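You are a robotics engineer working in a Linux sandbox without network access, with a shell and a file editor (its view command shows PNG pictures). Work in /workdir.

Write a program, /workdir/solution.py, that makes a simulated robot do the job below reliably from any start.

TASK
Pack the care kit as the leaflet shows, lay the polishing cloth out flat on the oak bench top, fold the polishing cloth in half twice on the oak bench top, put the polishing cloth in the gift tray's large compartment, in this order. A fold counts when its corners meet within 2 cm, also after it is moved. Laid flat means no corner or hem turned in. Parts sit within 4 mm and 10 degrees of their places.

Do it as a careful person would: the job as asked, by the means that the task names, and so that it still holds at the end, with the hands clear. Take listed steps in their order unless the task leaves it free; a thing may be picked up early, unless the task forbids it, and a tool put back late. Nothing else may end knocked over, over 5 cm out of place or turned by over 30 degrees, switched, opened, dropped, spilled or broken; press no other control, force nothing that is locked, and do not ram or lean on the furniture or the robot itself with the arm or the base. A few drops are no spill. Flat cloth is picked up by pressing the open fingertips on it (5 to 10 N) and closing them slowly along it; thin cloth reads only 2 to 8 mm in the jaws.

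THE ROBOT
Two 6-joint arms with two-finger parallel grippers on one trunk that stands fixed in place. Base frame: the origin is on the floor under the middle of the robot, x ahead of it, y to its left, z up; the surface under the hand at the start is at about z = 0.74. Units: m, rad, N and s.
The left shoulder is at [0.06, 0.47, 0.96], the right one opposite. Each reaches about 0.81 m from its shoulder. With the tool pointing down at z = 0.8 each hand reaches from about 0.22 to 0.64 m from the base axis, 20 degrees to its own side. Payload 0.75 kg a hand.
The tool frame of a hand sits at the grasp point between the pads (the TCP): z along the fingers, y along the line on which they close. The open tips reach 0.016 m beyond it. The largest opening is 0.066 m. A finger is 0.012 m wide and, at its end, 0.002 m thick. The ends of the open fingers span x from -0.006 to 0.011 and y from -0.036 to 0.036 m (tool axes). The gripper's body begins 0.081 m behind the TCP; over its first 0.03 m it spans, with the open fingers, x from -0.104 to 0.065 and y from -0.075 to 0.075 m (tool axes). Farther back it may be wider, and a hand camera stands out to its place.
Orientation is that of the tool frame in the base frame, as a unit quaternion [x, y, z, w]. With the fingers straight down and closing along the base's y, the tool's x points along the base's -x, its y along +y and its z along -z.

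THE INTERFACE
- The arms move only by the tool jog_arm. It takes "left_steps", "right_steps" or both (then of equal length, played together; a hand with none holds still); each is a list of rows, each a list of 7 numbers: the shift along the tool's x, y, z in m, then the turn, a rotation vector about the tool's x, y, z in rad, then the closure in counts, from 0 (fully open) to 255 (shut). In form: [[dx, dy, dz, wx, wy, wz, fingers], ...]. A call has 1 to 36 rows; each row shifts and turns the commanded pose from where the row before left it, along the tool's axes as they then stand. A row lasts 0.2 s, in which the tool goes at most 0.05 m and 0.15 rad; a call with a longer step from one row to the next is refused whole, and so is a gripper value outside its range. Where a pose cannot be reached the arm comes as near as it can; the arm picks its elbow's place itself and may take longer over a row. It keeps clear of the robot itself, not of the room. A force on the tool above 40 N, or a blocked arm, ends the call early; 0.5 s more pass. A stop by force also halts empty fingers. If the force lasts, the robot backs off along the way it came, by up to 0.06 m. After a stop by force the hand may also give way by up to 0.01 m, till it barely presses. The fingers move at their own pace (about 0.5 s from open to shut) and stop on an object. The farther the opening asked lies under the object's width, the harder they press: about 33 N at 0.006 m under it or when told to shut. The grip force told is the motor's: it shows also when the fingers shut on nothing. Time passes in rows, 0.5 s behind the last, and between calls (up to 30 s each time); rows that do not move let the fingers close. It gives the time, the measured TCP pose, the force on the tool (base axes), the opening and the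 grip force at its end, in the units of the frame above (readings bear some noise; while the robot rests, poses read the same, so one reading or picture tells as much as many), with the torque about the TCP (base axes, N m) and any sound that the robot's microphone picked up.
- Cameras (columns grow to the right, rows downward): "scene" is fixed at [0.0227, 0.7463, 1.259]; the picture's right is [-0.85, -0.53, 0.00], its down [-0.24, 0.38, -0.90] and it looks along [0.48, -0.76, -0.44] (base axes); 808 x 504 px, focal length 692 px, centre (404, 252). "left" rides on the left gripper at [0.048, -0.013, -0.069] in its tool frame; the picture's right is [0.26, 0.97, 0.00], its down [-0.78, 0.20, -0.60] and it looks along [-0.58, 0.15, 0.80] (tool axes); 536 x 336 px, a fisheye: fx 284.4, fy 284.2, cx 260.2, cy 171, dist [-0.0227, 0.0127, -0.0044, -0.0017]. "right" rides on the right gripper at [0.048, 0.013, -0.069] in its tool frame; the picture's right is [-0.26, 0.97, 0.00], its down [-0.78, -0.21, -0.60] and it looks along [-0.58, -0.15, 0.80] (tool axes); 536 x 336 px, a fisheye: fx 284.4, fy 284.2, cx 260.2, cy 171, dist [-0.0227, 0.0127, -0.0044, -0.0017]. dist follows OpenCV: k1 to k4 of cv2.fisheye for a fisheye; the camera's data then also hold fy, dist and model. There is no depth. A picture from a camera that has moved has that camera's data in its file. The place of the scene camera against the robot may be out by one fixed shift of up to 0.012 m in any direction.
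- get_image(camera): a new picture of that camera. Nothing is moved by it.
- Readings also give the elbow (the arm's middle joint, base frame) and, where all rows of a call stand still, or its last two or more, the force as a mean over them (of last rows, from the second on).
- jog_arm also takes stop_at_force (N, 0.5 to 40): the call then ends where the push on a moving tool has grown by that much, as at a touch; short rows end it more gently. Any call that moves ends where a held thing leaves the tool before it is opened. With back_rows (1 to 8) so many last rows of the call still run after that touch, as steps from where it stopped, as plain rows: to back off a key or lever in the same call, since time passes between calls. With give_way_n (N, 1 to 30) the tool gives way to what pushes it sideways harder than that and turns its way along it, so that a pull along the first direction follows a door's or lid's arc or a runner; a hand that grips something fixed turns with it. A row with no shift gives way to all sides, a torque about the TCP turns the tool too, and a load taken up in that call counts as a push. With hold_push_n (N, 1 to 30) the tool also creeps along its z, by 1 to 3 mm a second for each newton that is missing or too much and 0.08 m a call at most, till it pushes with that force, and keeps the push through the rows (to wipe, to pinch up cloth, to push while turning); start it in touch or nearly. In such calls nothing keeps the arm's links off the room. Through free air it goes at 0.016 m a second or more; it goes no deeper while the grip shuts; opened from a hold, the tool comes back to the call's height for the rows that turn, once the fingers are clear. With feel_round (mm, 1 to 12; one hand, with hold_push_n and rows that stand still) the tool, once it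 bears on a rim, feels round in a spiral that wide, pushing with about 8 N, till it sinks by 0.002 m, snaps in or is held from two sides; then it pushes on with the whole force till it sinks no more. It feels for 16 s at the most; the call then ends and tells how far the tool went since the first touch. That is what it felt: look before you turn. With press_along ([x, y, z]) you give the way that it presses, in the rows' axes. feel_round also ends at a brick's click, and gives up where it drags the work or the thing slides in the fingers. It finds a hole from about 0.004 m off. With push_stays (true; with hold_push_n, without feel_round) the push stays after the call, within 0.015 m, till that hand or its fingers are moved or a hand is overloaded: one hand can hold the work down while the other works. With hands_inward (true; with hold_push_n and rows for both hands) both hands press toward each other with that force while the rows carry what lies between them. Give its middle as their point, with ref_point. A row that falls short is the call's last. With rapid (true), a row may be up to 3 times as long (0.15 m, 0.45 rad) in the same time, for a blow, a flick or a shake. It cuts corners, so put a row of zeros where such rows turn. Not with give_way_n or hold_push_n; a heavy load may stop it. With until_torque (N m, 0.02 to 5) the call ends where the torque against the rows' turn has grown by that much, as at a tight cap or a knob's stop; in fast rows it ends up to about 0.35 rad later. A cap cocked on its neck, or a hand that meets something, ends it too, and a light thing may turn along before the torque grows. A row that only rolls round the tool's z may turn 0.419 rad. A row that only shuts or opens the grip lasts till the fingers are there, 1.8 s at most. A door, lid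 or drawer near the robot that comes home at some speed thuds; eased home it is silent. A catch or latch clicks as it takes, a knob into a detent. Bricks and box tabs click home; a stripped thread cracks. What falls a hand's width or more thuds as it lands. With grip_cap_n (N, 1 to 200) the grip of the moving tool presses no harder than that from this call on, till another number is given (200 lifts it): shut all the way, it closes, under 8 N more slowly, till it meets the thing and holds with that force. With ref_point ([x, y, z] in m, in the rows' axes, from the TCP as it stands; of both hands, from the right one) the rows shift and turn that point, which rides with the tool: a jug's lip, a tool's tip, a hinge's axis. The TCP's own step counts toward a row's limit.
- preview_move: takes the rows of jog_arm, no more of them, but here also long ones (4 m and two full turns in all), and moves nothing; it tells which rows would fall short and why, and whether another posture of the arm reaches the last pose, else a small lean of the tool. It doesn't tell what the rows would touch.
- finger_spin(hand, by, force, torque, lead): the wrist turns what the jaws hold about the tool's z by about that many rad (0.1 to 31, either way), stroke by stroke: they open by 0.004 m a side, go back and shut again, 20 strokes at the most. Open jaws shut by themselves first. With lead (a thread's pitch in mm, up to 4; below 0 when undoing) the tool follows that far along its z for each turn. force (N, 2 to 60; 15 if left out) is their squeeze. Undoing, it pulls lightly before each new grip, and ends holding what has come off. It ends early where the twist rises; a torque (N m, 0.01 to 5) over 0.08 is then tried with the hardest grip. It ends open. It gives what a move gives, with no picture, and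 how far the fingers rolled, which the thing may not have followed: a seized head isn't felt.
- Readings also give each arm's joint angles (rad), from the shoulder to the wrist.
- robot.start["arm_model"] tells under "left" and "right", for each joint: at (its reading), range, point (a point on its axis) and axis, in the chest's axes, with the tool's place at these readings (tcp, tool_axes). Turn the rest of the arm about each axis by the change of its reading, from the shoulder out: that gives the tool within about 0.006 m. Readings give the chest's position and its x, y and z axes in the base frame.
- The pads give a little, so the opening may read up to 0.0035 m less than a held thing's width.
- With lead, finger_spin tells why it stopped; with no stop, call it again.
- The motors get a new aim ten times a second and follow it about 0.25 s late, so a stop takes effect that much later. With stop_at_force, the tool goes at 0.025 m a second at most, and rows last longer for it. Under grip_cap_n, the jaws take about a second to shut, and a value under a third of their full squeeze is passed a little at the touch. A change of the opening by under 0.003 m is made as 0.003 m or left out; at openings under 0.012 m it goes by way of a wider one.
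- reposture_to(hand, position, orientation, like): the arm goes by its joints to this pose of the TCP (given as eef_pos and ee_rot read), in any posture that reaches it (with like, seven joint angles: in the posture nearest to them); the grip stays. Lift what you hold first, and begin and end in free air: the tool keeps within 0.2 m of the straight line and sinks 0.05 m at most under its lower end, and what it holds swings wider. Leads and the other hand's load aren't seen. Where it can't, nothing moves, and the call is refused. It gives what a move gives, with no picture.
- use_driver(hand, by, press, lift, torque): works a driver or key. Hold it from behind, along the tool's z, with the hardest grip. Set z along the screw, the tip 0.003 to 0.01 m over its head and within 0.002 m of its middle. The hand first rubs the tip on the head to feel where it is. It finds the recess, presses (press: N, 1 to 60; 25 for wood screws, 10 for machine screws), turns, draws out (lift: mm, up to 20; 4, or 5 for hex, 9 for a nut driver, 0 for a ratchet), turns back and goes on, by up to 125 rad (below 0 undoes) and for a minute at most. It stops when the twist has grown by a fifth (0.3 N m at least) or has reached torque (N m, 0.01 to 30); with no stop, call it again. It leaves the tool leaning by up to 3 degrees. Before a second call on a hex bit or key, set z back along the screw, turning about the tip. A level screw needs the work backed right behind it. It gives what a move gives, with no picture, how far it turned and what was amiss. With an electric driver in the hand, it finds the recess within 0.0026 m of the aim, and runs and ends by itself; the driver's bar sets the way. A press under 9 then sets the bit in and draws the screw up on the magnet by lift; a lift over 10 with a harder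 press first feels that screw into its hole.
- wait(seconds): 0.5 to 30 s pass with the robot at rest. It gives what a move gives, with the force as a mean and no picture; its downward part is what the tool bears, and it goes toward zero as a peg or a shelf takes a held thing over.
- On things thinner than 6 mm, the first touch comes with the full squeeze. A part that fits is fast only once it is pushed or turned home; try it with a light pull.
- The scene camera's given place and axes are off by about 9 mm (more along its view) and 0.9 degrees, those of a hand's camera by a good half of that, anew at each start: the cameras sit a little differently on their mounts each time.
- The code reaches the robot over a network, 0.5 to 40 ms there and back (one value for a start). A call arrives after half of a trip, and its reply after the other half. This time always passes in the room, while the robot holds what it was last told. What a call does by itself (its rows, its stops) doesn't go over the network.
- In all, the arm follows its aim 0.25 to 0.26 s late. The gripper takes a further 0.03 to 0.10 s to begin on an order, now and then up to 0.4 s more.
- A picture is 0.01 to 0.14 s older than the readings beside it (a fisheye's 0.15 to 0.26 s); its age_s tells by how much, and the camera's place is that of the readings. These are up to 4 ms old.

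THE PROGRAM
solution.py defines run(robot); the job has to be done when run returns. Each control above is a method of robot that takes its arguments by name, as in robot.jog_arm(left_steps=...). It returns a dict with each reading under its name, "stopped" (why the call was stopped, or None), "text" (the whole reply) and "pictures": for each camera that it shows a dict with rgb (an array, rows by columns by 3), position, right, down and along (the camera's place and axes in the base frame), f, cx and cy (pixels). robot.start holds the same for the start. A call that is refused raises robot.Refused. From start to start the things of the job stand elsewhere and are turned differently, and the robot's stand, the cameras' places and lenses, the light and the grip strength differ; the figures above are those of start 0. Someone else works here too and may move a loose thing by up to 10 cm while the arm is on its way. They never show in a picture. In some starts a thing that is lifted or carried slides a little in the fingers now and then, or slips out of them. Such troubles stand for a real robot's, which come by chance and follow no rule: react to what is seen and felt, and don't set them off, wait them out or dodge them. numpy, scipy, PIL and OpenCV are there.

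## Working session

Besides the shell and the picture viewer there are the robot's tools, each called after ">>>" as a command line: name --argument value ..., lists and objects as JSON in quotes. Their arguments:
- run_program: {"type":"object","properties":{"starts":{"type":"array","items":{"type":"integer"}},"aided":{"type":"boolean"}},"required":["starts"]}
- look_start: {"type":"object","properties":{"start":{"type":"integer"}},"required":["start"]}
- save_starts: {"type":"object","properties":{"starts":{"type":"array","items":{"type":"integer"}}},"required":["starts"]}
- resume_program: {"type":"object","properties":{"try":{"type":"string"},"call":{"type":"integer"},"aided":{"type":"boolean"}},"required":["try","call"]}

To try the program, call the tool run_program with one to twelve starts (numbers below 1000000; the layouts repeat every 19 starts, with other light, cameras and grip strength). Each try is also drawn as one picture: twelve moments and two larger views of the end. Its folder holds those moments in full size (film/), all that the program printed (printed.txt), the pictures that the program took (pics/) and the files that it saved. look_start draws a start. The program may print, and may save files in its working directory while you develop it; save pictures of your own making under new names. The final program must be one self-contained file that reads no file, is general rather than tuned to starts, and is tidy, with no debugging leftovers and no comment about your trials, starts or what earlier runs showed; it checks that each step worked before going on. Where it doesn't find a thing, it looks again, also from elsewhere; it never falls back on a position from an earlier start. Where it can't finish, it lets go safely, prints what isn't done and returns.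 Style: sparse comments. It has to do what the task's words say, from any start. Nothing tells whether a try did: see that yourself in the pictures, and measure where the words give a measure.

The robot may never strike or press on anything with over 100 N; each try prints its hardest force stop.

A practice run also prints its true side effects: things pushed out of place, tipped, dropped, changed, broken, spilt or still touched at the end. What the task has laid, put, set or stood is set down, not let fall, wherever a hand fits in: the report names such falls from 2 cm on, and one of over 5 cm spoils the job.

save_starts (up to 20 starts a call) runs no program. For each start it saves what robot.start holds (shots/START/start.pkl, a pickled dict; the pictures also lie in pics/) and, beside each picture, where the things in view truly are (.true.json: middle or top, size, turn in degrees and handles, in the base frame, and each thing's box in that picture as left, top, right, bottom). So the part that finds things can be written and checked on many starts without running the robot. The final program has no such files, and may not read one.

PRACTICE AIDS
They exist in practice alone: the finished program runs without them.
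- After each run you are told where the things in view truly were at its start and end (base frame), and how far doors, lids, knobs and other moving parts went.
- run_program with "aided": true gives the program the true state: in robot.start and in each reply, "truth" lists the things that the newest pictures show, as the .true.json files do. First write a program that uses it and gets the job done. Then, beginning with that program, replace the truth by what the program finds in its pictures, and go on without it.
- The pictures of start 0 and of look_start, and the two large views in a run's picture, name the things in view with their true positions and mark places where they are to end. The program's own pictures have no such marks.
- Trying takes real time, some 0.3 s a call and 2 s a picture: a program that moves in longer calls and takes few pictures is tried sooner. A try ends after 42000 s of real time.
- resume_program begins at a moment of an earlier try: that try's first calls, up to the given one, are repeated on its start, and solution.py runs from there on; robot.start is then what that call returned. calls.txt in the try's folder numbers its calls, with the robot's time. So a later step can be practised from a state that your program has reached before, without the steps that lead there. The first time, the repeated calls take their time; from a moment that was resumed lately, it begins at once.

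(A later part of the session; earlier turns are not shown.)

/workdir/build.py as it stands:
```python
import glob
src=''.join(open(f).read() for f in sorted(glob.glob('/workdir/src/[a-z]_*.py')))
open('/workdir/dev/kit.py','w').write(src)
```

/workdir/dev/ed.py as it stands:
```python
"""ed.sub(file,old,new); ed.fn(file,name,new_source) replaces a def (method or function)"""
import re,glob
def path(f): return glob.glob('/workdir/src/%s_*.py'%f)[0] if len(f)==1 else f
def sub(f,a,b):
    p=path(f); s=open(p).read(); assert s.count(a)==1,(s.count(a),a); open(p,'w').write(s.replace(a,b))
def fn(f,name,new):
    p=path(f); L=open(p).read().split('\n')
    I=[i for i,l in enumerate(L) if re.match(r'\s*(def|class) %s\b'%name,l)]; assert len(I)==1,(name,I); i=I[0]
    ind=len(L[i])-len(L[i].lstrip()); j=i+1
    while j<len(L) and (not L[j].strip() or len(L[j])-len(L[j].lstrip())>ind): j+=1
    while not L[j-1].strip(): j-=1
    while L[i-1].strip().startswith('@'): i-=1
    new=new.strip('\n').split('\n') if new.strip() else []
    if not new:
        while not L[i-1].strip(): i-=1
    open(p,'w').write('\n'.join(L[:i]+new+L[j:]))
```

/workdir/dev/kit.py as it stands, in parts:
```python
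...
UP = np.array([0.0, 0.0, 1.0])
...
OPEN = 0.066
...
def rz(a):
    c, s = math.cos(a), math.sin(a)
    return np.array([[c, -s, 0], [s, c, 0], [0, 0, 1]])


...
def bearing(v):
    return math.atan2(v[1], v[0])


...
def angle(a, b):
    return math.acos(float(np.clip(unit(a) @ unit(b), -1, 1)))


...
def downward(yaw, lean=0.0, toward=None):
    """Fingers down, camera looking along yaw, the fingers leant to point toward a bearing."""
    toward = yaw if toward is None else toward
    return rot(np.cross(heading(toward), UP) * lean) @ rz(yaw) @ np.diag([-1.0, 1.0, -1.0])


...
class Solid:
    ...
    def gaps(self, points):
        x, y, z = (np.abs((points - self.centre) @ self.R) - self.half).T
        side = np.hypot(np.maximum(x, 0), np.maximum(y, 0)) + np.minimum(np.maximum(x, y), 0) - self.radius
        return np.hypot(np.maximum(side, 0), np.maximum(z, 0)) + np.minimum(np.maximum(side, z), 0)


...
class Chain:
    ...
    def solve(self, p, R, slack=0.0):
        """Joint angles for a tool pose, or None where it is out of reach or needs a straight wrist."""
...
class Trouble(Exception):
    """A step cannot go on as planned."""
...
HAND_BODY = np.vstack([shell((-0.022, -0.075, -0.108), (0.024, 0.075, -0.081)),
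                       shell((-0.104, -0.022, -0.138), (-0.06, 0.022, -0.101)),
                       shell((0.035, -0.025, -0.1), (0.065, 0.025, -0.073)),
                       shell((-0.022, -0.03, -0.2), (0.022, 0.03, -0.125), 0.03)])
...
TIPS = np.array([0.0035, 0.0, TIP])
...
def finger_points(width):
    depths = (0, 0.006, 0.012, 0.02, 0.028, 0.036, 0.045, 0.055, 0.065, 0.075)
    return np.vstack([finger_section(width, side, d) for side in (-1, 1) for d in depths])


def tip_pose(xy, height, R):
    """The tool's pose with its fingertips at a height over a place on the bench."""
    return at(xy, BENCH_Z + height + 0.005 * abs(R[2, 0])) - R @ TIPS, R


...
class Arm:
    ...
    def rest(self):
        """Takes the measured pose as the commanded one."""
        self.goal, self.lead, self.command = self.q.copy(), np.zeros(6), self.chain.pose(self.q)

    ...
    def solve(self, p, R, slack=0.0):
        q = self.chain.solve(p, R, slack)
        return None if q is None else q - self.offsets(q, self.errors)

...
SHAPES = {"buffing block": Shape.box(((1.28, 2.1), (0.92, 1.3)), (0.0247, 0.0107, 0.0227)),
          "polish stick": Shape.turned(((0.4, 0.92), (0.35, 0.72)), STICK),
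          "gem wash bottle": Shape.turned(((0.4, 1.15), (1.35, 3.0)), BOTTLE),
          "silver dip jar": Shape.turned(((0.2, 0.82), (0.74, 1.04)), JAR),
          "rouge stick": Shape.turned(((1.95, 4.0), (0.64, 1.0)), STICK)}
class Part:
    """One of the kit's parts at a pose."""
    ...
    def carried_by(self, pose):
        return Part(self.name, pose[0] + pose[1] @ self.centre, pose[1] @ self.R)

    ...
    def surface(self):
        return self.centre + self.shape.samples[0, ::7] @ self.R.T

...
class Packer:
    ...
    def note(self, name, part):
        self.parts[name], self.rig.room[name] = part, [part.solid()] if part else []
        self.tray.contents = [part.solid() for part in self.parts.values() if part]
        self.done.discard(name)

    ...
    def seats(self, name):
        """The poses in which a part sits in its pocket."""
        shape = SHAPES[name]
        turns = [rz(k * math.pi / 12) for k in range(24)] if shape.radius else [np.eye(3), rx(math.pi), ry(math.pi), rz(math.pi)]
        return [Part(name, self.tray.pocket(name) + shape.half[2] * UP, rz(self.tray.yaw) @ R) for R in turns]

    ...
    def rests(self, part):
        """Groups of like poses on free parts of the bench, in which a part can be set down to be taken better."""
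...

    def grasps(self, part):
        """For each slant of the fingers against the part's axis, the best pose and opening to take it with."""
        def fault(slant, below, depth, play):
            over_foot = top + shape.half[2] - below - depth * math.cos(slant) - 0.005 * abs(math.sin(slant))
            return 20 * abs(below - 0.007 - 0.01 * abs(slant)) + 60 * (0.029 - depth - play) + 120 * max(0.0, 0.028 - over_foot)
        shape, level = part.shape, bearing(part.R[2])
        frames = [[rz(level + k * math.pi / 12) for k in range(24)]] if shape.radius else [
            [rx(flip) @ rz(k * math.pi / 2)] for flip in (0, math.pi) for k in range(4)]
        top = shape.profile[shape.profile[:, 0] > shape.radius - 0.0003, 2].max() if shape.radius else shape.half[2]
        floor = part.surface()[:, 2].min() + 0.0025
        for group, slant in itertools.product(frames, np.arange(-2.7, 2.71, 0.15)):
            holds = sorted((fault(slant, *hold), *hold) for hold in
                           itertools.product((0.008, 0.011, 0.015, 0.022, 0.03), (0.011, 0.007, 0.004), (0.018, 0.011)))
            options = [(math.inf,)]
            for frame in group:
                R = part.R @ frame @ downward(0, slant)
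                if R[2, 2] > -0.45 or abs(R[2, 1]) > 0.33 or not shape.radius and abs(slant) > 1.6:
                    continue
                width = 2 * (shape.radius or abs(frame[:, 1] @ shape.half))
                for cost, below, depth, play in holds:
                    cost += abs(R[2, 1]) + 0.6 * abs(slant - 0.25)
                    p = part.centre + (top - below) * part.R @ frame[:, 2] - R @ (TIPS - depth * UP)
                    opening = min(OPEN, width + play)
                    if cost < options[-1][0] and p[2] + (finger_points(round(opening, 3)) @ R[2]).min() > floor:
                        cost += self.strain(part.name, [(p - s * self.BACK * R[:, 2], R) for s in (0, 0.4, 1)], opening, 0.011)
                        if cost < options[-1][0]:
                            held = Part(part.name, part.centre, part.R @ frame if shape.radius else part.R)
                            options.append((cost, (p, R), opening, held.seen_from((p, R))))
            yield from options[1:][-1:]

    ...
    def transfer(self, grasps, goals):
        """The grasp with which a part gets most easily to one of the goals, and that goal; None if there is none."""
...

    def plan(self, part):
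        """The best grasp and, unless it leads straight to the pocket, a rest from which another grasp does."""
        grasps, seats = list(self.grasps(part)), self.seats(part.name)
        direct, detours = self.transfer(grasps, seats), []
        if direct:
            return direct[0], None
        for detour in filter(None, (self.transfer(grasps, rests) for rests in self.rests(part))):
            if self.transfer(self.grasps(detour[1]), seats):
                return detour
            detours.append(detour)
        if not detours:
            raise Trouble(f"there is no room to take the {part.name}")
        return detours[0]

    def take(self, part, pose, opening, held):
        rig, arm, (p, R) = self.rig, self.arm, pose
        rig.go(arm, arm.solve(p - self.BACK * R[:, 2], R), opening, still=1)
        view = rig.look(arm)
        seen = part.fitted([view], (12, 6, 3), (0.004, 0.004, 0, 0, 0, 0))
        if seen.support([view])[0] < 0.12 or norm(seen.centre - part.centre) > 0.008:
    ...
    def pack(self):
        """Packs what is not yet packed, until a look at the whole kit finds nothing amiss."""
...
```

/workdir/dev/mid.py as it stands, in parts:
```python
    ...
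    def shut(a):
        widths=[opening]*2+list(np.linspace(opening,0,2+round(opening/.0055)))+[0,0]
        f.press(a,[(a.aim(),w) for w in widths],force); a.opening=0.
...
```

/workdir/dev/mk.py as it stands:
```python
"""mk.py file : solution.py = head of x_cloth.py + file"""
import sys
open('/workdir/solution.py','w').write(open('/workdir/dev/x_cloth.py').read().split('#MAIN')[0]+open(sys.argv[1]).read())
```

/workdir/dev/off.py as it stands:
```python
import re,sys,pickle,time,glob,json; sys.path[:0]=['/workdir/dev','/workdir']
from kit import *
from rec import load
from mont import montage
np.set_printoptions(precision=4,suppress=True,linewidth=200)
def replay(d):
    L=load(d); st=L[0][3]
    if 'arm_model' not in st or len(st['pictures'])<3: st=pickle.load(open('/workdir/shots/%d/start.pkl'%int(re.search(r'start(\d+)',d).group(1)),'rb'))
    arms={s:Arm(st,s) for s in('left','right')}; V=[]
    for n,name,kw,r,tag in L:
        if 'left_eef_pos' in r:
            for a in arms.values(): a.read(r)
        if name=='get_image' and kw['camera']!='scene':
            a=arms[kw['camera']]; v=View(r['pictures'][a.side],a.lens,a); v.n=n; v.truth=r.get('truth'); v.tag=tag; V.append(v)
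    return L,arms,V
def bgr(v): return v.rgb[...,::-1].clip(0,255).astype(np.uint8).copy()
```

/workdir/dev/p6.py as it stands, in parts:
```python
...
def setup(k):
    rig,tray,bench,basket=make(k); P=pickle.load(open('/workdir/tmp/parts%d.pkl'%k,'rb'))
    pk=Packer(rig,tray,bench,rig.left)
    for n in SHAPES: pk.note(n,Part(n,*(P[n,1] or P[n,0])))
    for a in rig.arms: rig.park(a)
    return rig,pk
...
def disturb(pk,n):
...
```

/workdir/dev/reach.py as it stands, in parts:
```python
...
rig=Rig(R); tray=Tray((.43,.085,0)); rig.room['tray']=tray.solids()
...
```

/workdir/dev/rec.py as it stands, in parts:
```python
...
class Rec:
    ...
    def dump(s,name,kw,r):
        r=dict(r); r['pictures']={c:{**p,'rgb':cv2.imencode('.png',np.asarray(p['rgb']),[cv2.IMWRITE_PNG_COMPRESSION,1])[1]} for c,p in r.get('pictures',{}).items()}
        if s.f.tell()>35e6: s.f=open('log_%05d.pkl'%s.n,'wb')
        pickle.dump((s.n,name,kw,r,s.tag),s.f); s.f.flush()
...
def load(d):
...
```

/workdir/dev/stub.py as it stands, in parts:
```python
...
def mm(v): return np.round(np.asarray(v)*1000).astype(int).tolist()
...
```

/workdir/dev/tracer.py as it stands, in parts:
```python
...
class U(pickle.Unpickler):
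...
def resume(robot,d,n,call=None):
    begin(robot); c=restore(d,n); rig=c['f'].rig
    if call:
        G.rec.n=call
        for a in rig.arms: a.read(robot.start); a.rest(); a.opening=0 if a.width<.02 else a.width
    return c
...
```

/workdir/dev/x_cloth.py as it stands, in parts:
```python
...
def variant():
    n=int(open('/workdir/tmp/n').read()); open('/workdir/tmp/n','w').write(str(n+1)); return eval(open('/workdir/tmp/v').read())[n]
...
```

```bash
cd /workdir/dev; grep -c "has moved" ../runs/{112,115,150,158}_*/log.txt | grep -v ":0"; cat ../src/g_*.py; cat stub.py; sed -n 1,60p ../src/h_*.py
```

```text
../runs/150_start120/log.txt:2
../runs/158_start133/log.txt:2
../runs/158_start141/log.txt:2


def mosaic(plan, views, z, measure):
    """The mean of a measure of colour over all views of the plane at height z."""
    total, count = np.zeros((2, *plan.shape), np.float32)
    for view in views:
        colours, seen = plan.lay(view, z)
        total += seen * measure(colours)
        count += seen
    return total / np.maximum(count, 1)


def fit_box(plan, image, half, filled=True):
    """The place and yaw at which a rectangle, or its rim alone, best matches an image, and how well."""
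    size = math.ceil((norm(half) + 0.02) / plan.cell)
    grid = plan.cell * np.dstack(np.meshgrid(*[np.arange(-size, size + 1)] * 2))

    def fit(yaw):
        gap = (np.abs(grid @ rz(yaw)[:2, :2]) - half).max(-1) / plan.cell
        body, rim = np.clip(0.5 - gap, 0, 1), np.clip(1 - np.abs(gap) / (3 if filled else 1.5), 0, 1)
        kernel = (body / body.sum() / 2 + rim * (2 * body - 1) / rim.sum()) if filled else rim / rim.sum()
        score = cv2.filter2D(image.astype(np.float32), -1, kernel.astype(np.float32), borderType=cv2.BORDER_CONSTANT)
        k = np.unravel_index(np.argmax(score), score.shape)
        return float(score[k]), yaw, tuple(plan.xy[k])
    rough = max(fit(yaw) for yaw in np.arange(-math.pi / 2, math.pi / 2, 0.06))[1]
    score, yaw, place = max(fit(rough + turn) for turn in np.arange(-0.05, 0.051, 0.01))
    return at(place, 0), yaw, score


class Bench:
    """The bench's edges and what stands on it besides the kit."""
    PLAN = Plan((0.1, -0.95), (1.15, 0.95), 0.004)
    LEAFLET, BOARD = np.array([0.0965, 0.21, 0.1325]), np.array([0.15, 0.0375, 0.004])

    def __init__(self, views, tray):
        plan = self.PLAN
        wood = mosaic(plan, views, BENCH_Z, is_wood)
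        lit = mosaic(plan, views, BENCH_Z, lambda c: is_wood(c) & (c[..., 0] > 125))
        x, y = plan.xy[0, :, 0], plan.xy[:, 0, 1]
        self.front = self.ends(x, lit.mean(0), tray.footprint(0.015)[:, 0])[0]
        self.back = self.ends(x, np.percentile(wood, 85, axis=0), tray.footprint()[:, 0])[1]
        right, left = self.ends(y, wood[:, x > self.front].mean(1), tray.footprint(0.2)[:, 1])
        self.sides = {-1: right, 1: left}
        self.solids = {"walls": [Solid((0.7, y + side * 0.1, 1), np.eye(3), (1, 0.1, 1)) for side, y in self.sides.items()]}
        covered = (wood < 0.2) & plan.fill([(self.front, right), (self.back, right), (self.back, left), (self.front, left)])
        covered &= ~plan.fill(tray.footprint(0.004))
        place, yaw, score = fit_box(plan, covered * (1 - 0.3 * x), self.LEAFLET[:2] - (0.02, 0))
        if score > 0.4:
            place += 0.02 * heading(yaw)
            lean = math.atan2(self.LEAFLET[0], self.LEAFLET[2])
            self.solids["leaflet"] = [
                Solid(at(place, BENCH_Z + self.LEAFLET[2]), rz(yaw) @ ry(lean), (0.003, 0.213, norm(self.LEAFLET[::2]))),
                Solid(at(place + 0.06 * heading(yaw), BENCH_Z), rz(yaw), (0.05, 0.213, self.LEAFLET[2]))]
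            covered &= ~plan.fill(rectangle(place + 0.2 * heading(yaw), yaw, self.LEAFLET[:2] + (0.205, 0.06)))
        bulky = morph(morph(covered, cv2.MORPH_CLOSE, 2), cv2.MORPH_OPEN, 16)
        raised = mosaic(plan, views, BENCH_Z + 2 * self.BOARD[2], is_wood) < 0.3
        place, yaw, score = fit_box(plan, raised & morph(covered & ~bulky, cv2.MORPH_DILATE, 3), self.BOARD[:2] - 0.004)
        if score > 0.5:
            self.solids["board"] = [Solid(at(place, BENCH_Z + self.BOARD[2]), rz(yaw), self.BOARD)]
        count, labels = cv2.connectedComponents(bulky.astype(np.uint8))
        cloth, self.solids["clutter"] = mosaic(plan, views, BENCH_Z, is_cloth), []
        for k in range(1, count):
            if cloth[labels == k].mean() < 0.1:
                middle, size, degrees = cv2.minAreaRect((plan.xy[labels == k] * 1000).astype(np.float32))
                self.solids["clutter"].append(Solid(at(np.array(middle) / 1000, BENCH_Z), rz(math.radians(degrees)),
                                                    (size[0] / 2000 + 0.03, size[1] / 2000 + 0.03, 0.08)))

    @staticmethod
    def ends(places, wood, within):
        """Where the wood begins and ends on either side of a stretch."""
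        rise = ndimage.gaussian_filter1d(wood, 1, order=1)
        return places[np.argmax(rise * (places < within.min()))], places[np.argmin(rise * (places > within.max()))]


class Basket:
    """The basket that holds the cloth at first."""
    RIM, HEIGHT = np.array([0.093, 0.098]), 0.06

    def __init__(self, place, yaw):
        self.place, self.yaw = place, yaw

    @classmethod
    def find(cls, views, near, facing=0.0):
        plan = Plan(near[:2] - 0.25, near[:2] + 0.25, 0.002)
        light = mosaic(plan, views, BENCH_Z + cls.HEIGHT - 0.001, lambda c: c[..., 2])
        ridge = light - cv2.morphologyEx(light, cv2.MORPH_OPEN, disc(3))
        place, yaw, score = fit_box(plan, np.minimum(ridge / 15, 1), cls.RIM, filled=False)
        return cls(place, facing + wrap(4 * (yaw - facing)) / 4) if score > 0.45 else None

    def footprint(self, margin=0.0):
        return rectangle(self.place, self.yaw, self.RIM + margin)

    def solids(self):
        return walls(self.place, self.yaw, self.RIM + 0.003, self.HEIGHT, 0.007)
"""kinematic stand-in: make(k) -> rig,tray,bench,basket ; moves are perfect, problems are printed"""
from off import *
def mm(v): return np.round(np.asarray(v)*1000).astype(int).tolist()
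def play(s,rows,trust=0,**o):
    for a in rows: a.q=a.goal.copy(); a.width=a.opening or .003
    s.rows=getattr(s,'rows',0)+len(next(iter(rows.values())))
Rig.play=play
_f=Rig.follow
def follow(s,tracks,*a,**k):
    n=len(next(iter(tracks.values())))
    T={x:np.array([x.goal]+list(tracks.get(x,[x.goal]*n))) for x in s.arms}
    if n==1: T={x:np.linspace(t[0],t[1],10) for x,t in T.items()}
    g=min(s.apart(s.left,p,q) for p,q in list(zip(T[s.left],T[s.right]))[::2]); s.worst['apart']=min(s.worst.get('apart',1),g)
    for arm in tracks:
        pts=np.vstack([p+np.vstack([finger_points(round(arm.width,3)),HAND_BODY])@R.T for p,R in map(arm.pose,T[arm][::2])])
        for nm,so in s.room.items():
            if nm!='bench' and so: s.worst[nm]=min(s.worst.get(nm,1),min(x.gaps(pts).min() for x in so))
        s.worst['pitch']=min(s.worst.get('pitch',9),np.abs(T[arm][:,4]).min()/10)
    return _f(s,tracks,*a,**k)
Rig.follow=follow
_t=Arm.track
def track(s,poses,q=None,pieces=12):
    r=_t(s,poses,q,pieces)
    if r is None:
        i=next(i for i in range(len(poses)) if _t(s,poses[:i+1],q,pieces) is None); pre=_t(s,poses[:i],q,pieces)
        Arm.why=(s.side,i,mm(poses[i][0]),'from',(pre[-1] if pre else s.goal).round(2),'to',s.solve(*poses[i]))
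    return r
Arm.track=track
def report(rig,lim=.006):
    w={k:round(v*1000) for k,v in rig.worst.items() if v<lim}; rig.worst={}; return w
def make(k):
    class R:
        Refused=KeyError
        start=pickle.load(open('/workdir/shots/%d/start.pkl'%k,'rb'))
    rig=Rig(R); rig.worst={}
    E,pl,T=pickle.load(open('/workdir/tmp/cal%d.pkl'%k,'rb')); bench,basket=pickle.load(open('/workdir/tmp/bench%d.pkl'%k,'rb'))
    for a in rig.arms: a.errors=E[a.side]
    tray=Tray(pl); rig.room.update(bench.solids,tray=tray.solids(),basket=basket.solids()); rig.T=T
    return rig,tray,bench,basket
def packed(rig,tray): rig.room['parts']=[Solid(tray.pocket(n)+UP*h/2,np.eye(3),(0,0,h/2),rad) for n,rad,h in zip(Tray.POCKETS,(.01,.022,.015,.025,.01),(.064,.048,.076,.046,.064))]
def put(arm,pose,opening=0.):
    arm.q=arm.solve(*pose); arm.rest(); arm.opening=opening; arm.width=opening or .003


class Shape:
    """A part's form, as samples of the edges between its facets; z runs from its foot to its top.

    A sample holds its place, the edge's direction, the way out of its facet, and the normals of that
    facet and of the next; `painted` tells which of the two have the part's own hue.
    """

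    def __init__(self, hue, samples, half, profile=np.zeros((1, 3))):
        self.hue, self.half, self.profile, self.radius = np.array(hue), np.array(half), profile, profile[:, 0].max()
        self.samples = np.array([s[:5] for s in samples], float).transpose(1, 0, 2)
        self.painted = np.array([s[5:] for s in samples], bool).T

    @classmethod
    def turned(cls, hue, profile):
        """A round part from rows of height, radius (both in mm) and whether the band below has the hue."""
        points = np.array([(0, 0, 0)] + [(r, 0, z) for z, r, _ in profile]) / 1000
        points[:, 2] -= points[-1, 2] / 2
        runs, painted, y = unit(np.diff(points, axis=0)), [row[2] for row in profile], heading(math.pi / 2)
        normals, samples, step = np.cross(y, runs), [], math.pi / 18
        for i, (run, normal) in enumerate(zip(runs, normals)):
            places = np.linspace(points[i], points[i + 1], int((points[i + 1] - points[i])[2] / 0.0025) + 1)[1:-1]
            for s in (-1, 1):
                samples += [(p, run, s * y, rz(-s * step / 2) @ normal, rz(s * step / 2) @ normal, painted[i], painted[i])
                            for p in places]
                if 0 <= i + s < len(runs):
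                    samples.append((points[i + (s > 0)], y, s * run, normal, normals[i + s], painted[i], painted[i + s]))
        samples = [(*np.array(s[:5]) @ rz(k * step).T, *s[5:]) for k in range(36) for s in samples]
        return cls(hue, samples, (0, 0, points[-1, 2]), points)

    @classmethod
    def box(cls, hue, half):
        samples = []
        for a, b in itertools.permutations(np.vstack([np.eye(3), -np.eye(3)]), 2):
            run = np.cross(a, b)
            shares = np.linspace(-1, 1, int(abs(run @ half) / 0.0012))[1:-1]
            samples += [((a + b + t * run) * half, run, b, a, b, 1, 1) for t in shares]
        return cls(hue, samples, half)

    def has_hue(self, c):
        ratios = (c[..., ::2] + 4) / np.maximum(c[..., 1:2] + 4, 1)
        return ((ratios > self.hue[:, 0]) & (ratios < self.hue[:, 1])).all(-1) & (c.max(-1) > 24)

    def hides(self, points, eye):
        """Which points of the surface lie behind a wider band."""
        x, y, z = (points + unit(eye - points) * np.array([0.003, 0.007, 0.012, 0.018, 0.026])[:, None, None]).T
        return (np.hypot(x, y) < np.interp(z, self.profile[1:-1, 2], self.profile[1:-1, 0], 0, 0) - 0.0005).any(1)

    def attitudes(self):
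        """Orientations spread over all that look different."""
        if self.radius:
            return [rz(yaw) @ ry(tilt) for tilt in np.linspace(0, math.pi, 9)
                    for yaw in np.linspace(0, 2 * math.pi, int(16 * math.sin(tilt)) + 1, endpoint=False)]
        return [rz(yaw) @ turn(tilt) @ rest for yaw in np.arange(8) * math.pi / 8 for tilt in (-0.8, 0, 0.8)
                for turn, rest in ((rx, np.eye(3)), (ry, rx(math.pi / 2)), (ry, ry(math.pi / 2)))]


STICK = [(0, 9.2, 1), (0.9, 10, 1), (20, 10, 1), (50.2, 10, 0), (63.1, 10, 1), (64, 9, 1), (64, 0, 1)]
BOTTLE = [(0, 13.7, 1), (1.5, 14.8, 1), (16, 15, 1), (49.5, 15, 0), (55, 14.3, 1), (61.6, 10, 1), (76, 10, 0), (76, 0, 0)]
```

```bash
cd /workdir/dev; cat par.sh; cat tracer.py | head -70; (MODE=1 SEED=100 timeout 500 python3 p6.py 0 1 2 3 4 5 6 7 8 9 > ../tmp/a1.txt & MODE=1 SEED=100 timeout 500 python3 p6.py 10 11 12 13 14 15 16 17 18 > ../tmp/a2.txt; wait); cat ../tmp/a1.txt ../tmp/a2.txt
```

```text
cd /workdir/dev; export OMP_NUM_THREADS=1 OPENBLAS_NUM_THREADS=1; (python3 $1 0 1 2 3 4 5 6 7 8 9 > ../tmp/a.txt 2>&1 &  python3 $1 10 11 12 13 14 15 16 17 18 > ../tmp/b.txt 2>&1; wait); cat ../tmp/a.txt ../tmp/b.txt
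"""dev harness: traces kit methods into log.txt, saves states for resuming"""
import sys,os,re,time,pickle,functools,traceback,io; sys.path[:0]=['/workdir/dev']
import kit
from kit import *
from rec import Rec
np.set_printoptions(precision=4,suppress=True,linewidth=200)
class G: rec=None; depth=0; T={}; off=np.zeros(3); f=None; ctx={}; base=0
def mm(v): return np.round(np.asarray(v)*1000).astype(int).tolist()
def log(*a): print('%4d %4d'%(G.rec.n,G.rec.clock),' '*G.depth,*a,file=G.f,flush=True)
def truth(n):
    for t in G.rec.truth or []: G.T[t['name']]=t
    return G.T.get(n)
def cloth():
    c=truth('polishing cloth')
    return '' if not c else '%s %.2f'%(str(mm(np.array(c['own_corners'])+G.off-[0,0,.74])).replace(' ',''),c['lies_open'])
def start_no(): return int(re.search(r'start(\d+)',os.getcwd()).group(1))
class P(pickle.Pickler):
    def persistent_id(s,o):
        if isinstance(o,Rec): return 'rec'
        if isinstance(o,View): return 'view'
kit.Lens.__getstate__=lambda s:{k:v for k,v in s.__dict__.items() if k!='grid'}
def _set(s,d): s.__dict__.update(d); s.grid=s.rays(np.dstack(np.meshgrid(np.arange(s.shape[1]),np.arange(s.shape[0]))))
kit.Lens.__setstate__=_set
class U(pickle.Unpickler):
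    def persistent_load(s,k): return G.rec if k=='rec' else None
def save():
    with open('state%d.pkl'%G.rec.n,'wb') as f: P(f).dump((G.ctx,G.off,G.T))
def restore(d,n):
    G.ctx,G.off,G.T=U(open('/workdir/runs/%s/state%d.pkl'%(d,n),'rb')).load(); G.rec.n=n; return G.ctx
def begin(robot):
    G.rec=Rec(robot); G.f=open('log.txt','w'); return G.rec
def brief(r):
    if isinstance(r,Outline): return 'share %.2f'%r.share+(' c%s short %d '%(mm(r.centre[:2]),r.shortfall()[0]*1000) if r.share>.04 else '')
    if isinstance(r,Basket): return '%s %.0f'%(mm(r.place[:2]),math.degrees(r.yaw))
    if isinstance(r,np.ndarray): return str(mm(r)) if r.size<4 else ''
    if isinstance(r,Arm): return r.side
    if isinstance(r,(bool,np.bool_,str)): return str(r)
    if isinstance(r,float): return '%.3f'%r
    if hasattr(r,'brief'): return r.brief()
    return ''
def trace(cls,names,saving=(),state=cloth):
    for n in names.split():
        def w(fn,n=n):
            @functools.wraps(fn)
            def g(s,*a,**k):
                if n in saving: save()
                n0=G.rec.n; G.depth+=1; tag=G.rec.tag; G.rec.tag=n
                try: r=fn(s,*a,**k)
                except Exception as e:
                    G.depth-=1; G.rec.tag=tag; log('%s@%d'%(n,n0),'RAISED',repr(e)[:110]); raise
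                G.depth-=1; G.rec.tag=tag; log('%s@%d'%(n,n0),brief(a[0]) if a and isinstance(a[0],(Arm,str)) else '',brief(r),'w%.1f/%.1f'%tuple(x.width*1000 for x in s.rig.arms),state()); return r
            return g
        setattr(cls,n,w(getattr(cls,n)))
_follow=Rig.follow
def follow(s,tracks,*a,**k):
    for arm,t in tracks.items():
        t=[arm.goal]+list(t)
        if len(t)==2: t=list(np.linspace(t[0],t[1],6))
        t=t[::max(1,len(t)//12)]+t[-1:]
        pts=np.vstack([p+np.vstack([finger_points(round(arm.width,3)),HAND_BODY])@R.T for p,R in map(arm.pose,t)])
        for n,so in s.room.items():
            if n not in('bench','unseen') and so and n not in G.ctx.get('quiet',()):
                g=min(x.gaps(pts).min() for x in so)
                if g<.003: log('  near',arm.side,n,round(g*1000))
    T={a:[a.goal]+list(tracks.get(a,[a.goal]*len(next(iter(tracks.values()))))) for a in s.arms}
    g=min(s.apart(s.left,a,b) for a,b in list(zip(T[s.left],T[s.right]))[::3])
    if g<0: log('  arms apart',round(g*1000))
    try: return _follow(s,tracks,*a,**k)
    except Stopped as e: log('  stopped',str(e)[:100]); raise
Rig.follow=follow
 6 |pol there is no room to ta['plan'][258, 209, 750][1.  0.3 0. ] 11s
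 8 |rou there is no room to ta['plan'][732, 168, 750][ 0.7 -0.7  0. ] 13s
```

```bash
cd /workdir/dev; sed -n 70,120p tracer.py; cat > q1.py <<'EOF'
from stub import *
import tracer
ctx,off,T=tracer.U(open('/workdir/runs/158_start141/state203.pkl','rb')).load()
job=ctx['job']; pk=job.packer; rig=job.rig; rig.worst={}
part=pk.parts['rouge stick']; print(part.centre,part.R[:,2]); print([ (s.__dict__) for s in rig.room['leaflet']])
print({n:round(1000*min(s.gaps(part.surface()).min() for s in so)) for n,so in rig.room.items() if so})
t=time.time(); G=list(pk.grasps(part)); print(len(G),time.time()-t)
for g in G: print(round(g[0],2),g[1][1][:,2].round(2),g[2])
for yaw in (0,math.pi):
  for lean in np.arange(0,1.3,.15):
    R=downward(bearing(part.R[:,2]*np.sign(part.R[0,2]))+yaw,lean,bearing(part.R[:,2]*np.sign(part.R[0,2])))
    pose=tip_pose(part.centre,.004,R)
    print(yaw,round(lean,2),[None if a.solve(*pose,.012) is None else a.solve(*pose)[3:].round(2) for a in rig.arms],{n:round(1000*g) for n,so in rig.room.items() if so for g in [min(s.gaps(pose[0]+np.vstack([HAND_BODY,finger_points(.038)])@R.T).min() for s in so)] if g<.012})
EOF
python3 q1.py
```

```text
Rig.follow=follow
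def guarded(fn):
    def run(robot):
        try: fn(robot)
        except Exception as ex:
            log('EXC',repr(ex),[(f.name,f.lineno) for f in traceback.extract_tb(ex.__traceback__) if f.name!='g'][1:])
    return run
def cached(rig):
    """calibration and bench of starts 0-18 from the stored survey"""
    E,pl,T=pickle.load(open('/workdir/tmp/cal%d.pkl'%start_no(),'rb')); bench,basket=pickle.load(open('/workdir/tmp/bench%d.pkl'%start_no(),'rb'))
    for a in rig.arms: a.errors=E[a.side]
    tray=Tray(pl); G.off=at(pl[:2]-T['gift tray']['centre'][:2],0); G.T=T
    rig.room.update(bench.solids,tray=tray.solids(),basket=basket.solids())
    return tray,bench,basket
def resume(robot,d,n,call=None):
    begin(robot); c=restore(d,n); rig=c['f'].rig
    if call:
        G.rec.n=call
        for a in rig.arms: a.read(robot.start); a.rest(); a.opening=0 if a.width<.02 else a.width
    return c
def pic(*cs):
    for c in cs or ['scene']: G.rec.get_image(camera=c)
    log('pic',*[mm(a.tips()-[0,0,.74]) for a in G.ctx['f'].rig.arms],cloth())
def stepwise(rig,*cs):
    mv=rig.move
    def move(paths,*a,**k):
        for i in range(len(next(iter(paths.values())))):
            mv({x:p[i:i+1] for x,p in paths.items()},*a,**k); pic(*cs)
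    rig.move=move
[0.6426 0.1144 0.753 ] [-0.1142 -0.9935  0.0036]
[{'centre': array([0.8037, 0.0374, 0.8725]), 'R': array([[ 0.7968, -0.1684,  0.5803],
       [ 0.1361,  0.9857,  0.0991],
       [-0.5887,  0.    ,  0.8083]]), 'half': array([0.003 , 0.213 , 0.1639]), 'radius': 0.0}, {'centre': array([0.8629, 0.0475, 0.74  ]), 'R': array([[ 0.9857, -0.1684,  0.    ],
       [ 0.1684,  0.9857,  0.    ],
       [ 0.    ,  0.    ,  1.    ]]), 'half': array([0.05  , 0.213 , 0.1325]), 'radius': 0.0}]
{'bench': 3, 'trunk': 451, 'tray': 69, 'walls': 663, 'leaflet': 31, 'board': 103, 'clutter': 351, 'basket': 424, 'buffing block': 89, 'polish stick': 130, 'gem wash bottle': 93, 'silver dip jar': 89, 'rouge stick': 0}
0 0.05731916427612305
0 0.0 [None, None] {'bench': 4, 'rouge stick': 9}
0 0.15 [None, None] {'bench': 4, 'rouge stick': 9}
0 0.3 [None, None] {'bench': 4, 'rouge stick': 9}
0 0.45 [None, None] {'bench': 4, 'rouge stick': 9}
0 0.6 [None, None] {'bench': 4, 'rouge stick': 9}
0 0.75 [None, None] {'bench': 4, 'rouge stick': 9}
0 0.9 [None, None] {'bench': 4, 'buffing block': 9, 'rouge stick': 9}
0 1.05 [None, None] {'bench': -1, 'buffing block': 8, 'rouge stick': 9}
0 1.2 [None, None] {'bench': -16, 'tray': -1, 'buffing block': 8, 'rouge stick': 9}
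3.141592653589793 0.0 [None, None] {'bench': 4, 'rouge stick': 9}
3.141592653589793 0.15 [None, None] {'bench': 4, 'rouge stick': 9}
3.141592653589793 0.3 [None, None] {'bench': 4, 'rouge stick': 9}
3.141592653589793 0.45 [None, None] {'bench': 4, 'rouge stick': 9}
3.141592653589793 0.6 [None, None] {'bench': 4, 'rouge stick': 9}
3.141592653589793 0.75 [None, None] {'bench': 4, 'rouge stick': 9}
3.141592653589793 0.9 [None, None] {'bench': -4, 'buffing block': 8, 'rouge stick': 9}
3.141592653589793 1.05 [None, None] {'bench': -27, 'tray': 8, 'buffing block': 8, 'rouge stick': 9}
3.141592653589793 1.2 [None, None] {'bench': -49, 'tray': -3, 'buffing block': 8, 'rouge stick': 9}
```

```bash
cd /workdir/dev; grep -B2 -A3 "take.*has moved" ../runs/150_start120/log.txt ../runs/158_start133/log.txt | cut -c30-170; cat > q2.py <<'EOF'
"""collect shifted cases without plan -> tmp/hard_*.pkl"""
import os; os.environ['MODE']='1'
from p6 import *
H=[]; N=0
for k in map(int,sys.argv[1:]):
    rig,pk=setup(k)
    for n in SHAPES:
        p0=pk.parts[n]
        for it in range(12):
            pk.note(n,p0); disturb(pk,n); N+=1; part=pk.parts[n]
            G=list(itertools.islice(pk.grasps(part),5))
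            if len(G)<5:
                try: pk.plan(part)
                except Trouble: H.append((k,n,part.centre,part.R)); print(k,n,mm(part.centre),part.R[:,2].round(1),len(G),{m:round(1000*g) for m,so in rig.room.items() if so and m not in (n,'bench') for g in [min(s.gaps(part.surface()).min() for s in so)] if g<.02},flush=True)
        pk.note(n,pk.seats(n)[0])
pickle.dump(H,open('/workdir/tmp/hard_%s.pkl'%sys.argv[1],'wb')); print(N)
EOF
timeout 570 sh par.sh q2.py
```

```text
 125  190    locate@119 gem wash bottle [579, 238, 19] t88.4 w65.7/66.0 T[581, 236, 16] t88
 125  190      plan kind <kit.Part object at 0x7f72cdc25160> lean 6 slant 95 held [0, 0, 5]
 127  197    take@125 RAISED Trouble('the gem wash bottle has moved')
 127  197   advance@118 RAISED Trouble('the gem wash bottle has moved')
 133  204    locate@127 gem wash bottle [573, 210, 17] t90.4 w65.7/66.0 T[574, 207, 15] t90
 133  204      plan kind <kit.Part object at 0x7f72cdc242f0> lean 4 slant 95 held [0, 0, 5]

 111  173    locate@105 gem wash bottle [598, 185, 17] t90.2 w65.9/65.9 T[594, 180, 15] t90
 111  173      plan kind <kit.Part object at 0x7fb788f4c9f0> lean 30 slant 120 held [-6, 0, 10]
 113  182    take@111 RAISED Trouble('the gem wash bottle has moved')
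 113  182   advance@104 RAISED Trouble('the gem wash bottle has moved')
 125  207    locate@113 gem wash bottle [611, 111, 18] t89.8 w65.9/65.9 T[607, 106, 15] t90
 125  207      plan kind <kit.Part object at 0x7fb788f4d320> lean 31 slant 120 held [4, 0, 12]
0 gem wash bottle [622, 108, 755] [0.4 0.9 0. ] 0 {}
0 gem wash bottle [656, 147, 755] [-0.5 -0.9  0. ] 0 {'leaflet': 2}
3 polish stick [327, 146, 756] [-0.3  1.   0. ] 0 {'tray': 0}
3 polish stick [400, 208, 750] [1.  0.2 0. ] 0 {'board': 0, 'tray': 1}
4 gem wash bottle [657, 156, 755] [0.5 0.9 0. ] 0 {'leaflet': 3}
6 polish stick [338, 167, 756] [-1.  0.  0.] 0 {'tray': 0}
7 polish stick [465, 210, 750] [-1.   0.1  0. ] 0 {'board': 6, 'tray': 3}
8 rouge stick [738, 203, 750] [1.  0.3 0. ] 0 {'leaflet': 9}
8 rouge stick [645, 118, 750] [ 1.  -0.2  0. ] 0 {'leaflet': 12}
8 rouge stick [715, 187, 750] [ 0.2 -1.   0. ] 0 {'leaflet': 8}
8 rouge stick [639, 157, 750] [-0.  1.  0.] 0 {}
600
10 polish stick [278, 261, 750] [-0. -1.  0.] 0 {'board': 6, 'rouge stick': 16}
11 polish stick [418, 170, 756] [-1.   0.2  0. ] 0 {'tray': 0}
12 gem wash bottle [677, 193, 755] [0.2 1.  0. ] 0 {}
12 gem wash bottle [636, 161, 755] [0.3 0.9 0. ] 0 {}
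12 gem wash bottle [700, 276, 755] [-0.7 -0.8  0. ] 0 {'leaflet': 4}
12 rouge stick [375, 172, 756] [-1.   0.2  0. ] 0 {'tray': 0}
16 polish stick [574, 328, 750] [ 1.  -0.1  0. ] 0 {'board': 16, 'gem wash bottle': 9}
540
```

```bash
cd /workdir/dev; python3 - <<'EOF'
from ed import *
fn('i','plan','''
    def plan(self, part):
        """The best grasp and, unless it leads straight to the pocket, a rest from which another grasp does.

        A part that cannot be taken squarely is taken askew, and the jaws turn it as they shut.
        """
        for skew in (0, 0.2, -0.2, 0.4, -0.4, 0.55, -0.55):
            grasps, seats = list(self.grasps(Part(part.name, part.centre, rz(skew) @ part.R), skew)), self.seats(part.name)
            direct, detours = self.transfer(grasps, seats), []
            if direct:
                return direct[0], None
            for detour in filter(None, (self.transfer(grasps, rests) for rests in self.rests(part))):
                if self.transfer(self.grasps(detour[1]), seats):
                    return detour
                detours.append(detour)
            if detours:
                return detours[0]
        raise Trouble(f"there is no room to take the {part.name}")
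''')
sub('i','''    def grasps(self, part):''','''    def grasps(self, part, wide=False):''')
sub('i','''(0.011, 0.007, 0.004), (0.018, 0.011)))''','''(0.011, 0.007, 0.004), (0.018, 0.011)[:2 - wide]))''')
sub('i','''rz(skew) @ part.R), skew))''','''rz(skew) @ part.R), abs(skew) > 0.3))''')
EOF
python3 ../build.py; cat > q3.py <<'EOF'
import os; os.environ['MODE']='1'
from p6 import *
import tracer
def rep(pk,part,tag):
    t=time.process_time()
    try:
        ((p,R),op,held),rest=pk.plan(part); q=held.carried_by((p,R))
        print(tag,part.name,mm(part.centre),'skew %.2f'%angle(q.R[:,2],part.R[:,2]),'lean %.2f'%angle(R[:,2],-UP),'tilt %.2f'%R[2,1],mm(held.centre),round(op,3),rest and (mm(rest.centre),rest.R[:,2].round(1)),'%.0fs'%(time.process_time()-t))
    except Trouble: print(tag,part.name,mm(part.centre),'NONE','%.0fs'%(time.process_time()-t))
job=tracer.U(open('/workdir/runs/158_start141/state203.pkl','rb')).load()[0]['job']; job.rig.worst={}; rep(job.packer,job.packer.parts['rouge stick'],141)
for k,n,c,R in sum((pickle.load(open(p,'rb')) for p in sorted(glob.glob('/workdir/tmp/hard_*.pkl'))),[]):
    rig,pk=setup(k)
    for m in SHAPES:
        if m==n: break
        pk.note(m,pk.seats(m)[0])
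    pk.note(n,Part(n,c,R)); rep(pk,pk.parts[n],k)
EOF
python3 q3.py 0
```

```text
141 rouge stick [643, 114, 753] skew 0.55 lean 0.83 tilt 0.00 [4, 0, 11] 0.038 ([468, 429, 750], array([-0.4,  0.9,  0. ])) 1s
0 gem wash bottle [622, 108, 755] skew 0.40 lean 0.71 tilt -0.26 [1, 0, 10] 0.048 None 0s
0 gem wash bottle [656, 147, 755] skew 0.55 lean 0.58 tilt 0.26 [-12, 0, 21] 0.048 ([468, 429, 755], array([-0.5, -0.9,  0. ])) 1sTraceback (most recent call last):
  File "/workdir/dev/q3.py", line 12, in <module>
    rig,pk=setup(k)
           ~~~~~^^^
  File "/workdir/dev/p6.py", line 9, in setup
    for a in rig.arms: rig.park(a)
                       ~~~~~~~~^^^
  File "/workdir/dev/kit.py", line 684, in park
    withdraw(arm)
    ~~~~~~~~^^^^^
  File "/workdir/dev/kit.py", line 682, in withdraw
    self.go(arm, q, alone=False)
    ~~~~~~~^^^^^^^^^^^^^^^^^^^^^
  File "/workdir/dev/kit.py", line 675, in go
    self.follow({arm: track}, speed, opening, **options)
    ~~~~~~~~~~~^^^^^^^^^^^^^^^^^^^^^^^^^^^^^^^^^^^^^^^^^
  File "/workdir/dev/tracer.py", line 64, in follow
    if g<.003: log('  near',arm.side,n,round(g*1000))
               ~~~^^^^^^^^^^^^^^^^^^^^^^^^^^^^^^^^^^^
  File "/workdir/dev/tracer.py", line 9, in log
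    def log(*a): print('%4d %4d'%(G.rec.n,G.rec.clock),' '*G.depth,*a,file=G.f,flush=True)
                                  ^^^^^^^
AttributeError: 'NoneType' object has no attribute 'n'
```

```bash
cd /workdir/dev; sed -i 's/^import tracer$/import tracer; tracer.log=lambda *a:0/' q3.py; python3 q3.py 0
```

```text
141 rouge stick [643, 114, 753] skew 0.55 lean 0.83 tilt 0.00 [4, 0, 11] 0.038 ([468, 429, 750], array([-0.4,  0.9,  0. ])) 1s
0 gem wash bottle [622, 108, 755] skew 0.40 lean 0.71 tilt -0.26 [1, 0, 10] 0.048 None 0s
0 gem wash bottle [656, 147, 755] skew 0.55 lean 0.58 tilt 0.26 [-12, 0, 21] 0.048 ([468, 429, 755], array([-0.5, -0.9,  0. ])) 1s
3 polish stick [327, 146, 756] skew 0.55 lean 0.53 tilt 0.00 [3, 0, 11] 0.038 ([388, 437, 750], array([-0.5, -0.9,  0. ])) 3s
3 polish stick [400, 208, 750] NONE 3s
4 gem wash bottle [657, 156, 755] skew 0.55 lean 0.58 tilt -0.26 [0, 0, 14] 0.048 ([468, 429, 755], array([-0.5, -0.9,  0. ])) 2s
6 polish stick [338, 167, 756] skew 0.20 lean 0.52 tilt 0.00 [-17, 0, 23] 0.031 ([388, 437, 772], array([0., 0., 1.])) 3s
7 polish stick [465, 210, 750] NONE 3s
8 rouge stick [738, 203, 750] NONE 0s
8 rouge stick [645, 118, 750] skew 0.20 lean 0.53 tilt 0.00 [3, 0, 11] 0.038 ([468, 429, 750], array([-0.4,  0.9,  0. ])) 1s
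8 rouge stick [715, 187, 750] NONE 0s
8 rouge stick [639, 157, 750] skew 0.20 lean 0.82 tilt 0.00 [-7, 0, 24] 0.038 None 0s
10 polish stick [278, 261, 750] skew 0.20 lean 0.52 tilt -0.00 [11, 0, 17] 0.031 None 2s
11 polish stick [418, 170, 756] skew 0.55 lean 0.82 tilt -0.00 [17, 0, 27] 0.038 None 3s
12 gem wash bottle [677, 193, 755] skew 0.40 lean 0.71 tilt -0.26 [1, 0, 10] 0.048 None 0s
12 gem wash bottle [636, 161, 755] skew 0.20 lean 0.58 tilt -0.26 [0, 0, 10] 0.048 ([468, 429, 778], array([0., 0., 1.])) 2s
12 gem wash bottle [700, 276, 755] skew 0.20 lean 0.85 tilt -0.26 [6, 0, 9] 0.041 None 0s
12 rouge stick [375, 172, 756] skew 0.55 lean 0.52 tilt -0.00 [24, 0, 23] 0.038 None 3s
16 polish stick [574, 328, 750] skew 0.20 lean 0.53 tilt 0.00 [3, 0, 11] 0.031 ([468, 429, 750], array([-0.4,  0.9,  0. ])) 1s
```

```bash
cd /workdir/dev; python3 - <<'EOF'
from ed import *
sub('i','''    def grasps(self, part, wide=False):
        """For each slant of the fingers against the part's axis, the best pose and opening to take it with."""''','''    def grasps(self, part, skew=0.0):
        """For each slant of the fingers against the part's axis, the best pose and opening to take it with.

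        Jaws that are set askew turn the part as they shut.
        """''')
sub('i','''(0.018, 0.011)[:2 - wide]))''','''plays))''')
sub('i','''        floor = part.surface()[:, 2].min() + 0.0025
''','''        floor, plays = part.surface()[:, 2].min() + 0.0025, (0.018, 0.011) if abs(skew) < 0.3 else (0.02,)
''')
sub('i','''                R = part.R @ frame @ downward(0, slant)''','''                R = rz(skew) @ part.R @ frame @ downward(0, slant)''')
sub('i','''                    p = part.centre + (top - below) * part.R @ frame[:, 2] - R @ (TIPS - depth * UP)
                    opening = min(OPEN, width + play)''','''                    reach, opening = (top - below) * part.R @ frame[:, 2], min(OPEN, width + play)
                    p = part.centre + reach - R @ (TIPS - depth * UP)''')
sub('i','''                            held = Part(part.name, part.centre, part.R @ frame if shape.radius else part.R)''','''                            axes = rz(skew) @ (part.R @ frame if shape.radius else part.R)
                            held = Part(part.name, part.centre + reach - rz(skew) @ reach, axes)''')
sub('i','''        """The best grasp and, unless it leads straight to the pocket, a rest from which another grasp does.

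        A part that cannot be taken squarely is taken askew, and the jaws turn it as they shut.
        """''','''        """The best grasp and, unless it leads straight to the pocket, a rest from which another grasp does."""''')
sub('i','''list(self.grasps(Part(part.name, part.centre, rz(skew) @ part.R), abs(skew) > 0.3))''','''list(self.grasps(part, skew))''')
EOF
python3 ../build.py; python3 q3.py 0 | cut -c1-100; cat > x_p.py <<'EOF'
#JOB
@guarded
def run(robot):
    d,n=variant(); c=resume(robot,d,n); G.ctx['f']=c['job']; c['job'].packer.pack(); log('END')
EOF
(sed '/^#JOB/,$d' x_job.py; cat x_p.py) > x_pp.py; python3 mk.py x_pp.py; echo 0 > ../tmp/n; echo "[('158_start141',191)]" > ../tmp/v
```

```text
141 rouge stick [643, 114, 753] skew 0.55 lean 0.83 tilt 0.00 [4, 0, 11] 0.04 ([468, 429, 750], arra
0 gem wash bottle [622, 108, 755] skew 0.40 lean 0.58 tilt -0.26 [7, 0, 14] 0.05 None 0s
0 gem wash bottle [656, 147, 755] NONE 0s
3 polish stick [327, 146, 756] skew 0.55 lean 0.53 tilt 0.00 [3, 0, 11] 0.04 ([388, 437, 750], array
3 polish stick [400, 208, 750] NONE 3s
4 gem wash bottle [657, 156, 755] skew 0.55 lean 0.58 tilt 0.26 [7, 0, 14] 0.05 ([468, 429, 755], ar
6 polish stick [338, 167, 756] NONE 3s
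7 polish stick [465, 210, 750] NONE 3s
8 rouge stick [738, 203, 750] NONE 0s
8 rouge stick [645, 118, 750] skew 0.20 lean 0.68 tilt -0.00 [21, 0, -3] 0.038 ([468, 429, 750], arr
8 rouge stick [715, 187, 750] NONE 0s
8 rouge stick [639, 157, 750] skew 0.20 lean 0.82 tilt 0.00 [-7, 0, 24] 0.038 None 0s
10 polish stick [278, 261, 750] NONE 3s
11 polish stick [418, 170, 756] NONE 3s
12 gem wash bottle [677, 193, 755] skew 0.40 lean 0.58 tilt -0.26 [0, 0, 10] 0.05 ([468, 429, 778], 
12 gem wash bottle [636, 161, 755] skew 0.20 lean 0.58 tilt -0.26 [0, 0, 10] 0.048 ([468, 429, 778],
12 gem wash bottle [700, 276, 755] skew 0.20 lean 0.85 tilt -0.26 [6, 0, 9] 0.041 None 0s
12 rouge stick [375, 172, 756] NONE 3s
16 polish stick [574, 328, 750] skew 0.20 lean 0.53 tilt 0.00 [3, 0, 11] 0.031 ([468, 429, 750], arr
```

>>> resume_program --try "158_start141" --call 191 --aided true

```text
start 141: the program ran to its end; ended at 413 s after 61 calls; force stops 0; side effects: none; picture: runs/159_start141/film.png
truly, at the start (base frame, m): silver dip jar middle [0.456, 0.273, 0.772], turned -86.0 degrees; gem wash bottle middle [0.516, 0.283, 0.786], turned 179.0 degrees; rouge stick middle [0.637, 0.207, 0.75], turned -170.0 degrees; polish stick middle [0.403, 0.286, 0.78], turned 180.0 degrees; buffing block middle [0.294, 0.279, 0.769], turned -131.0 degrees; polishing cloth middle [0.633, -0.456, 0.759], its own corners [[0.699, -0.346, 0.781], [0.526, -0.401, 0.745], [0.559, -0.557, 0.745], [0.73, -0.493, 0.747]], 40% lying open; oak bench top top [0.645, 0.085, 0.74], turned -90.0 degrees; gift tray's large compartment top [0.395, 0.085, 0.745], turned -90.0 degrees; care goods board middle [0.453, 0.272, 0.744], turned -86.0 degrees; gift tray middle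 [0.43, 0.085, 0.753], turned -90.0 degrees
truly, at the end (base frame, m): silver dip jar middle [0.518, 0.129, 0.769], turned -97.0 degrees; gem wash bottle middle [0.517, 0.077, 0.783], turned 148.0 degrees; rouge stick middle [0.518, 0.176, 0.777], turned -94.0 degrees; polish stick middle [0.517, -0.005, 0.777], turned 98.0 degrees; buffing block middle [0.517, 0.035, 0.768], turned 90.0 degrees; polishing cloth middle [0.633, -0.456, 0.759], its own corners [[0.699, -0.346, 0.781], [0.526, -0.401, 0.745], [0.559, -0.557, 0.745], [0.73, -0.493, 0.747]], 40% lying open; oak bench top top [0.645, 0.085, 0.74], turned -90.0 degrees; gift tray's large compartment top [0.394, 0.085, 0.745], turned -90.0 degrees; gift tray middle [0.429, 0.085, 0.753], turned -90.0 degrees; care goods board middle [0.453, 0.272, 0.744], turned -86.0 degrees; care kit leaflet middle [0.79, 0.037, 0.873], turned -80.0 degrees; small basket middle [0.63, -0.456, 0.77], turned -78.0 degrees
```

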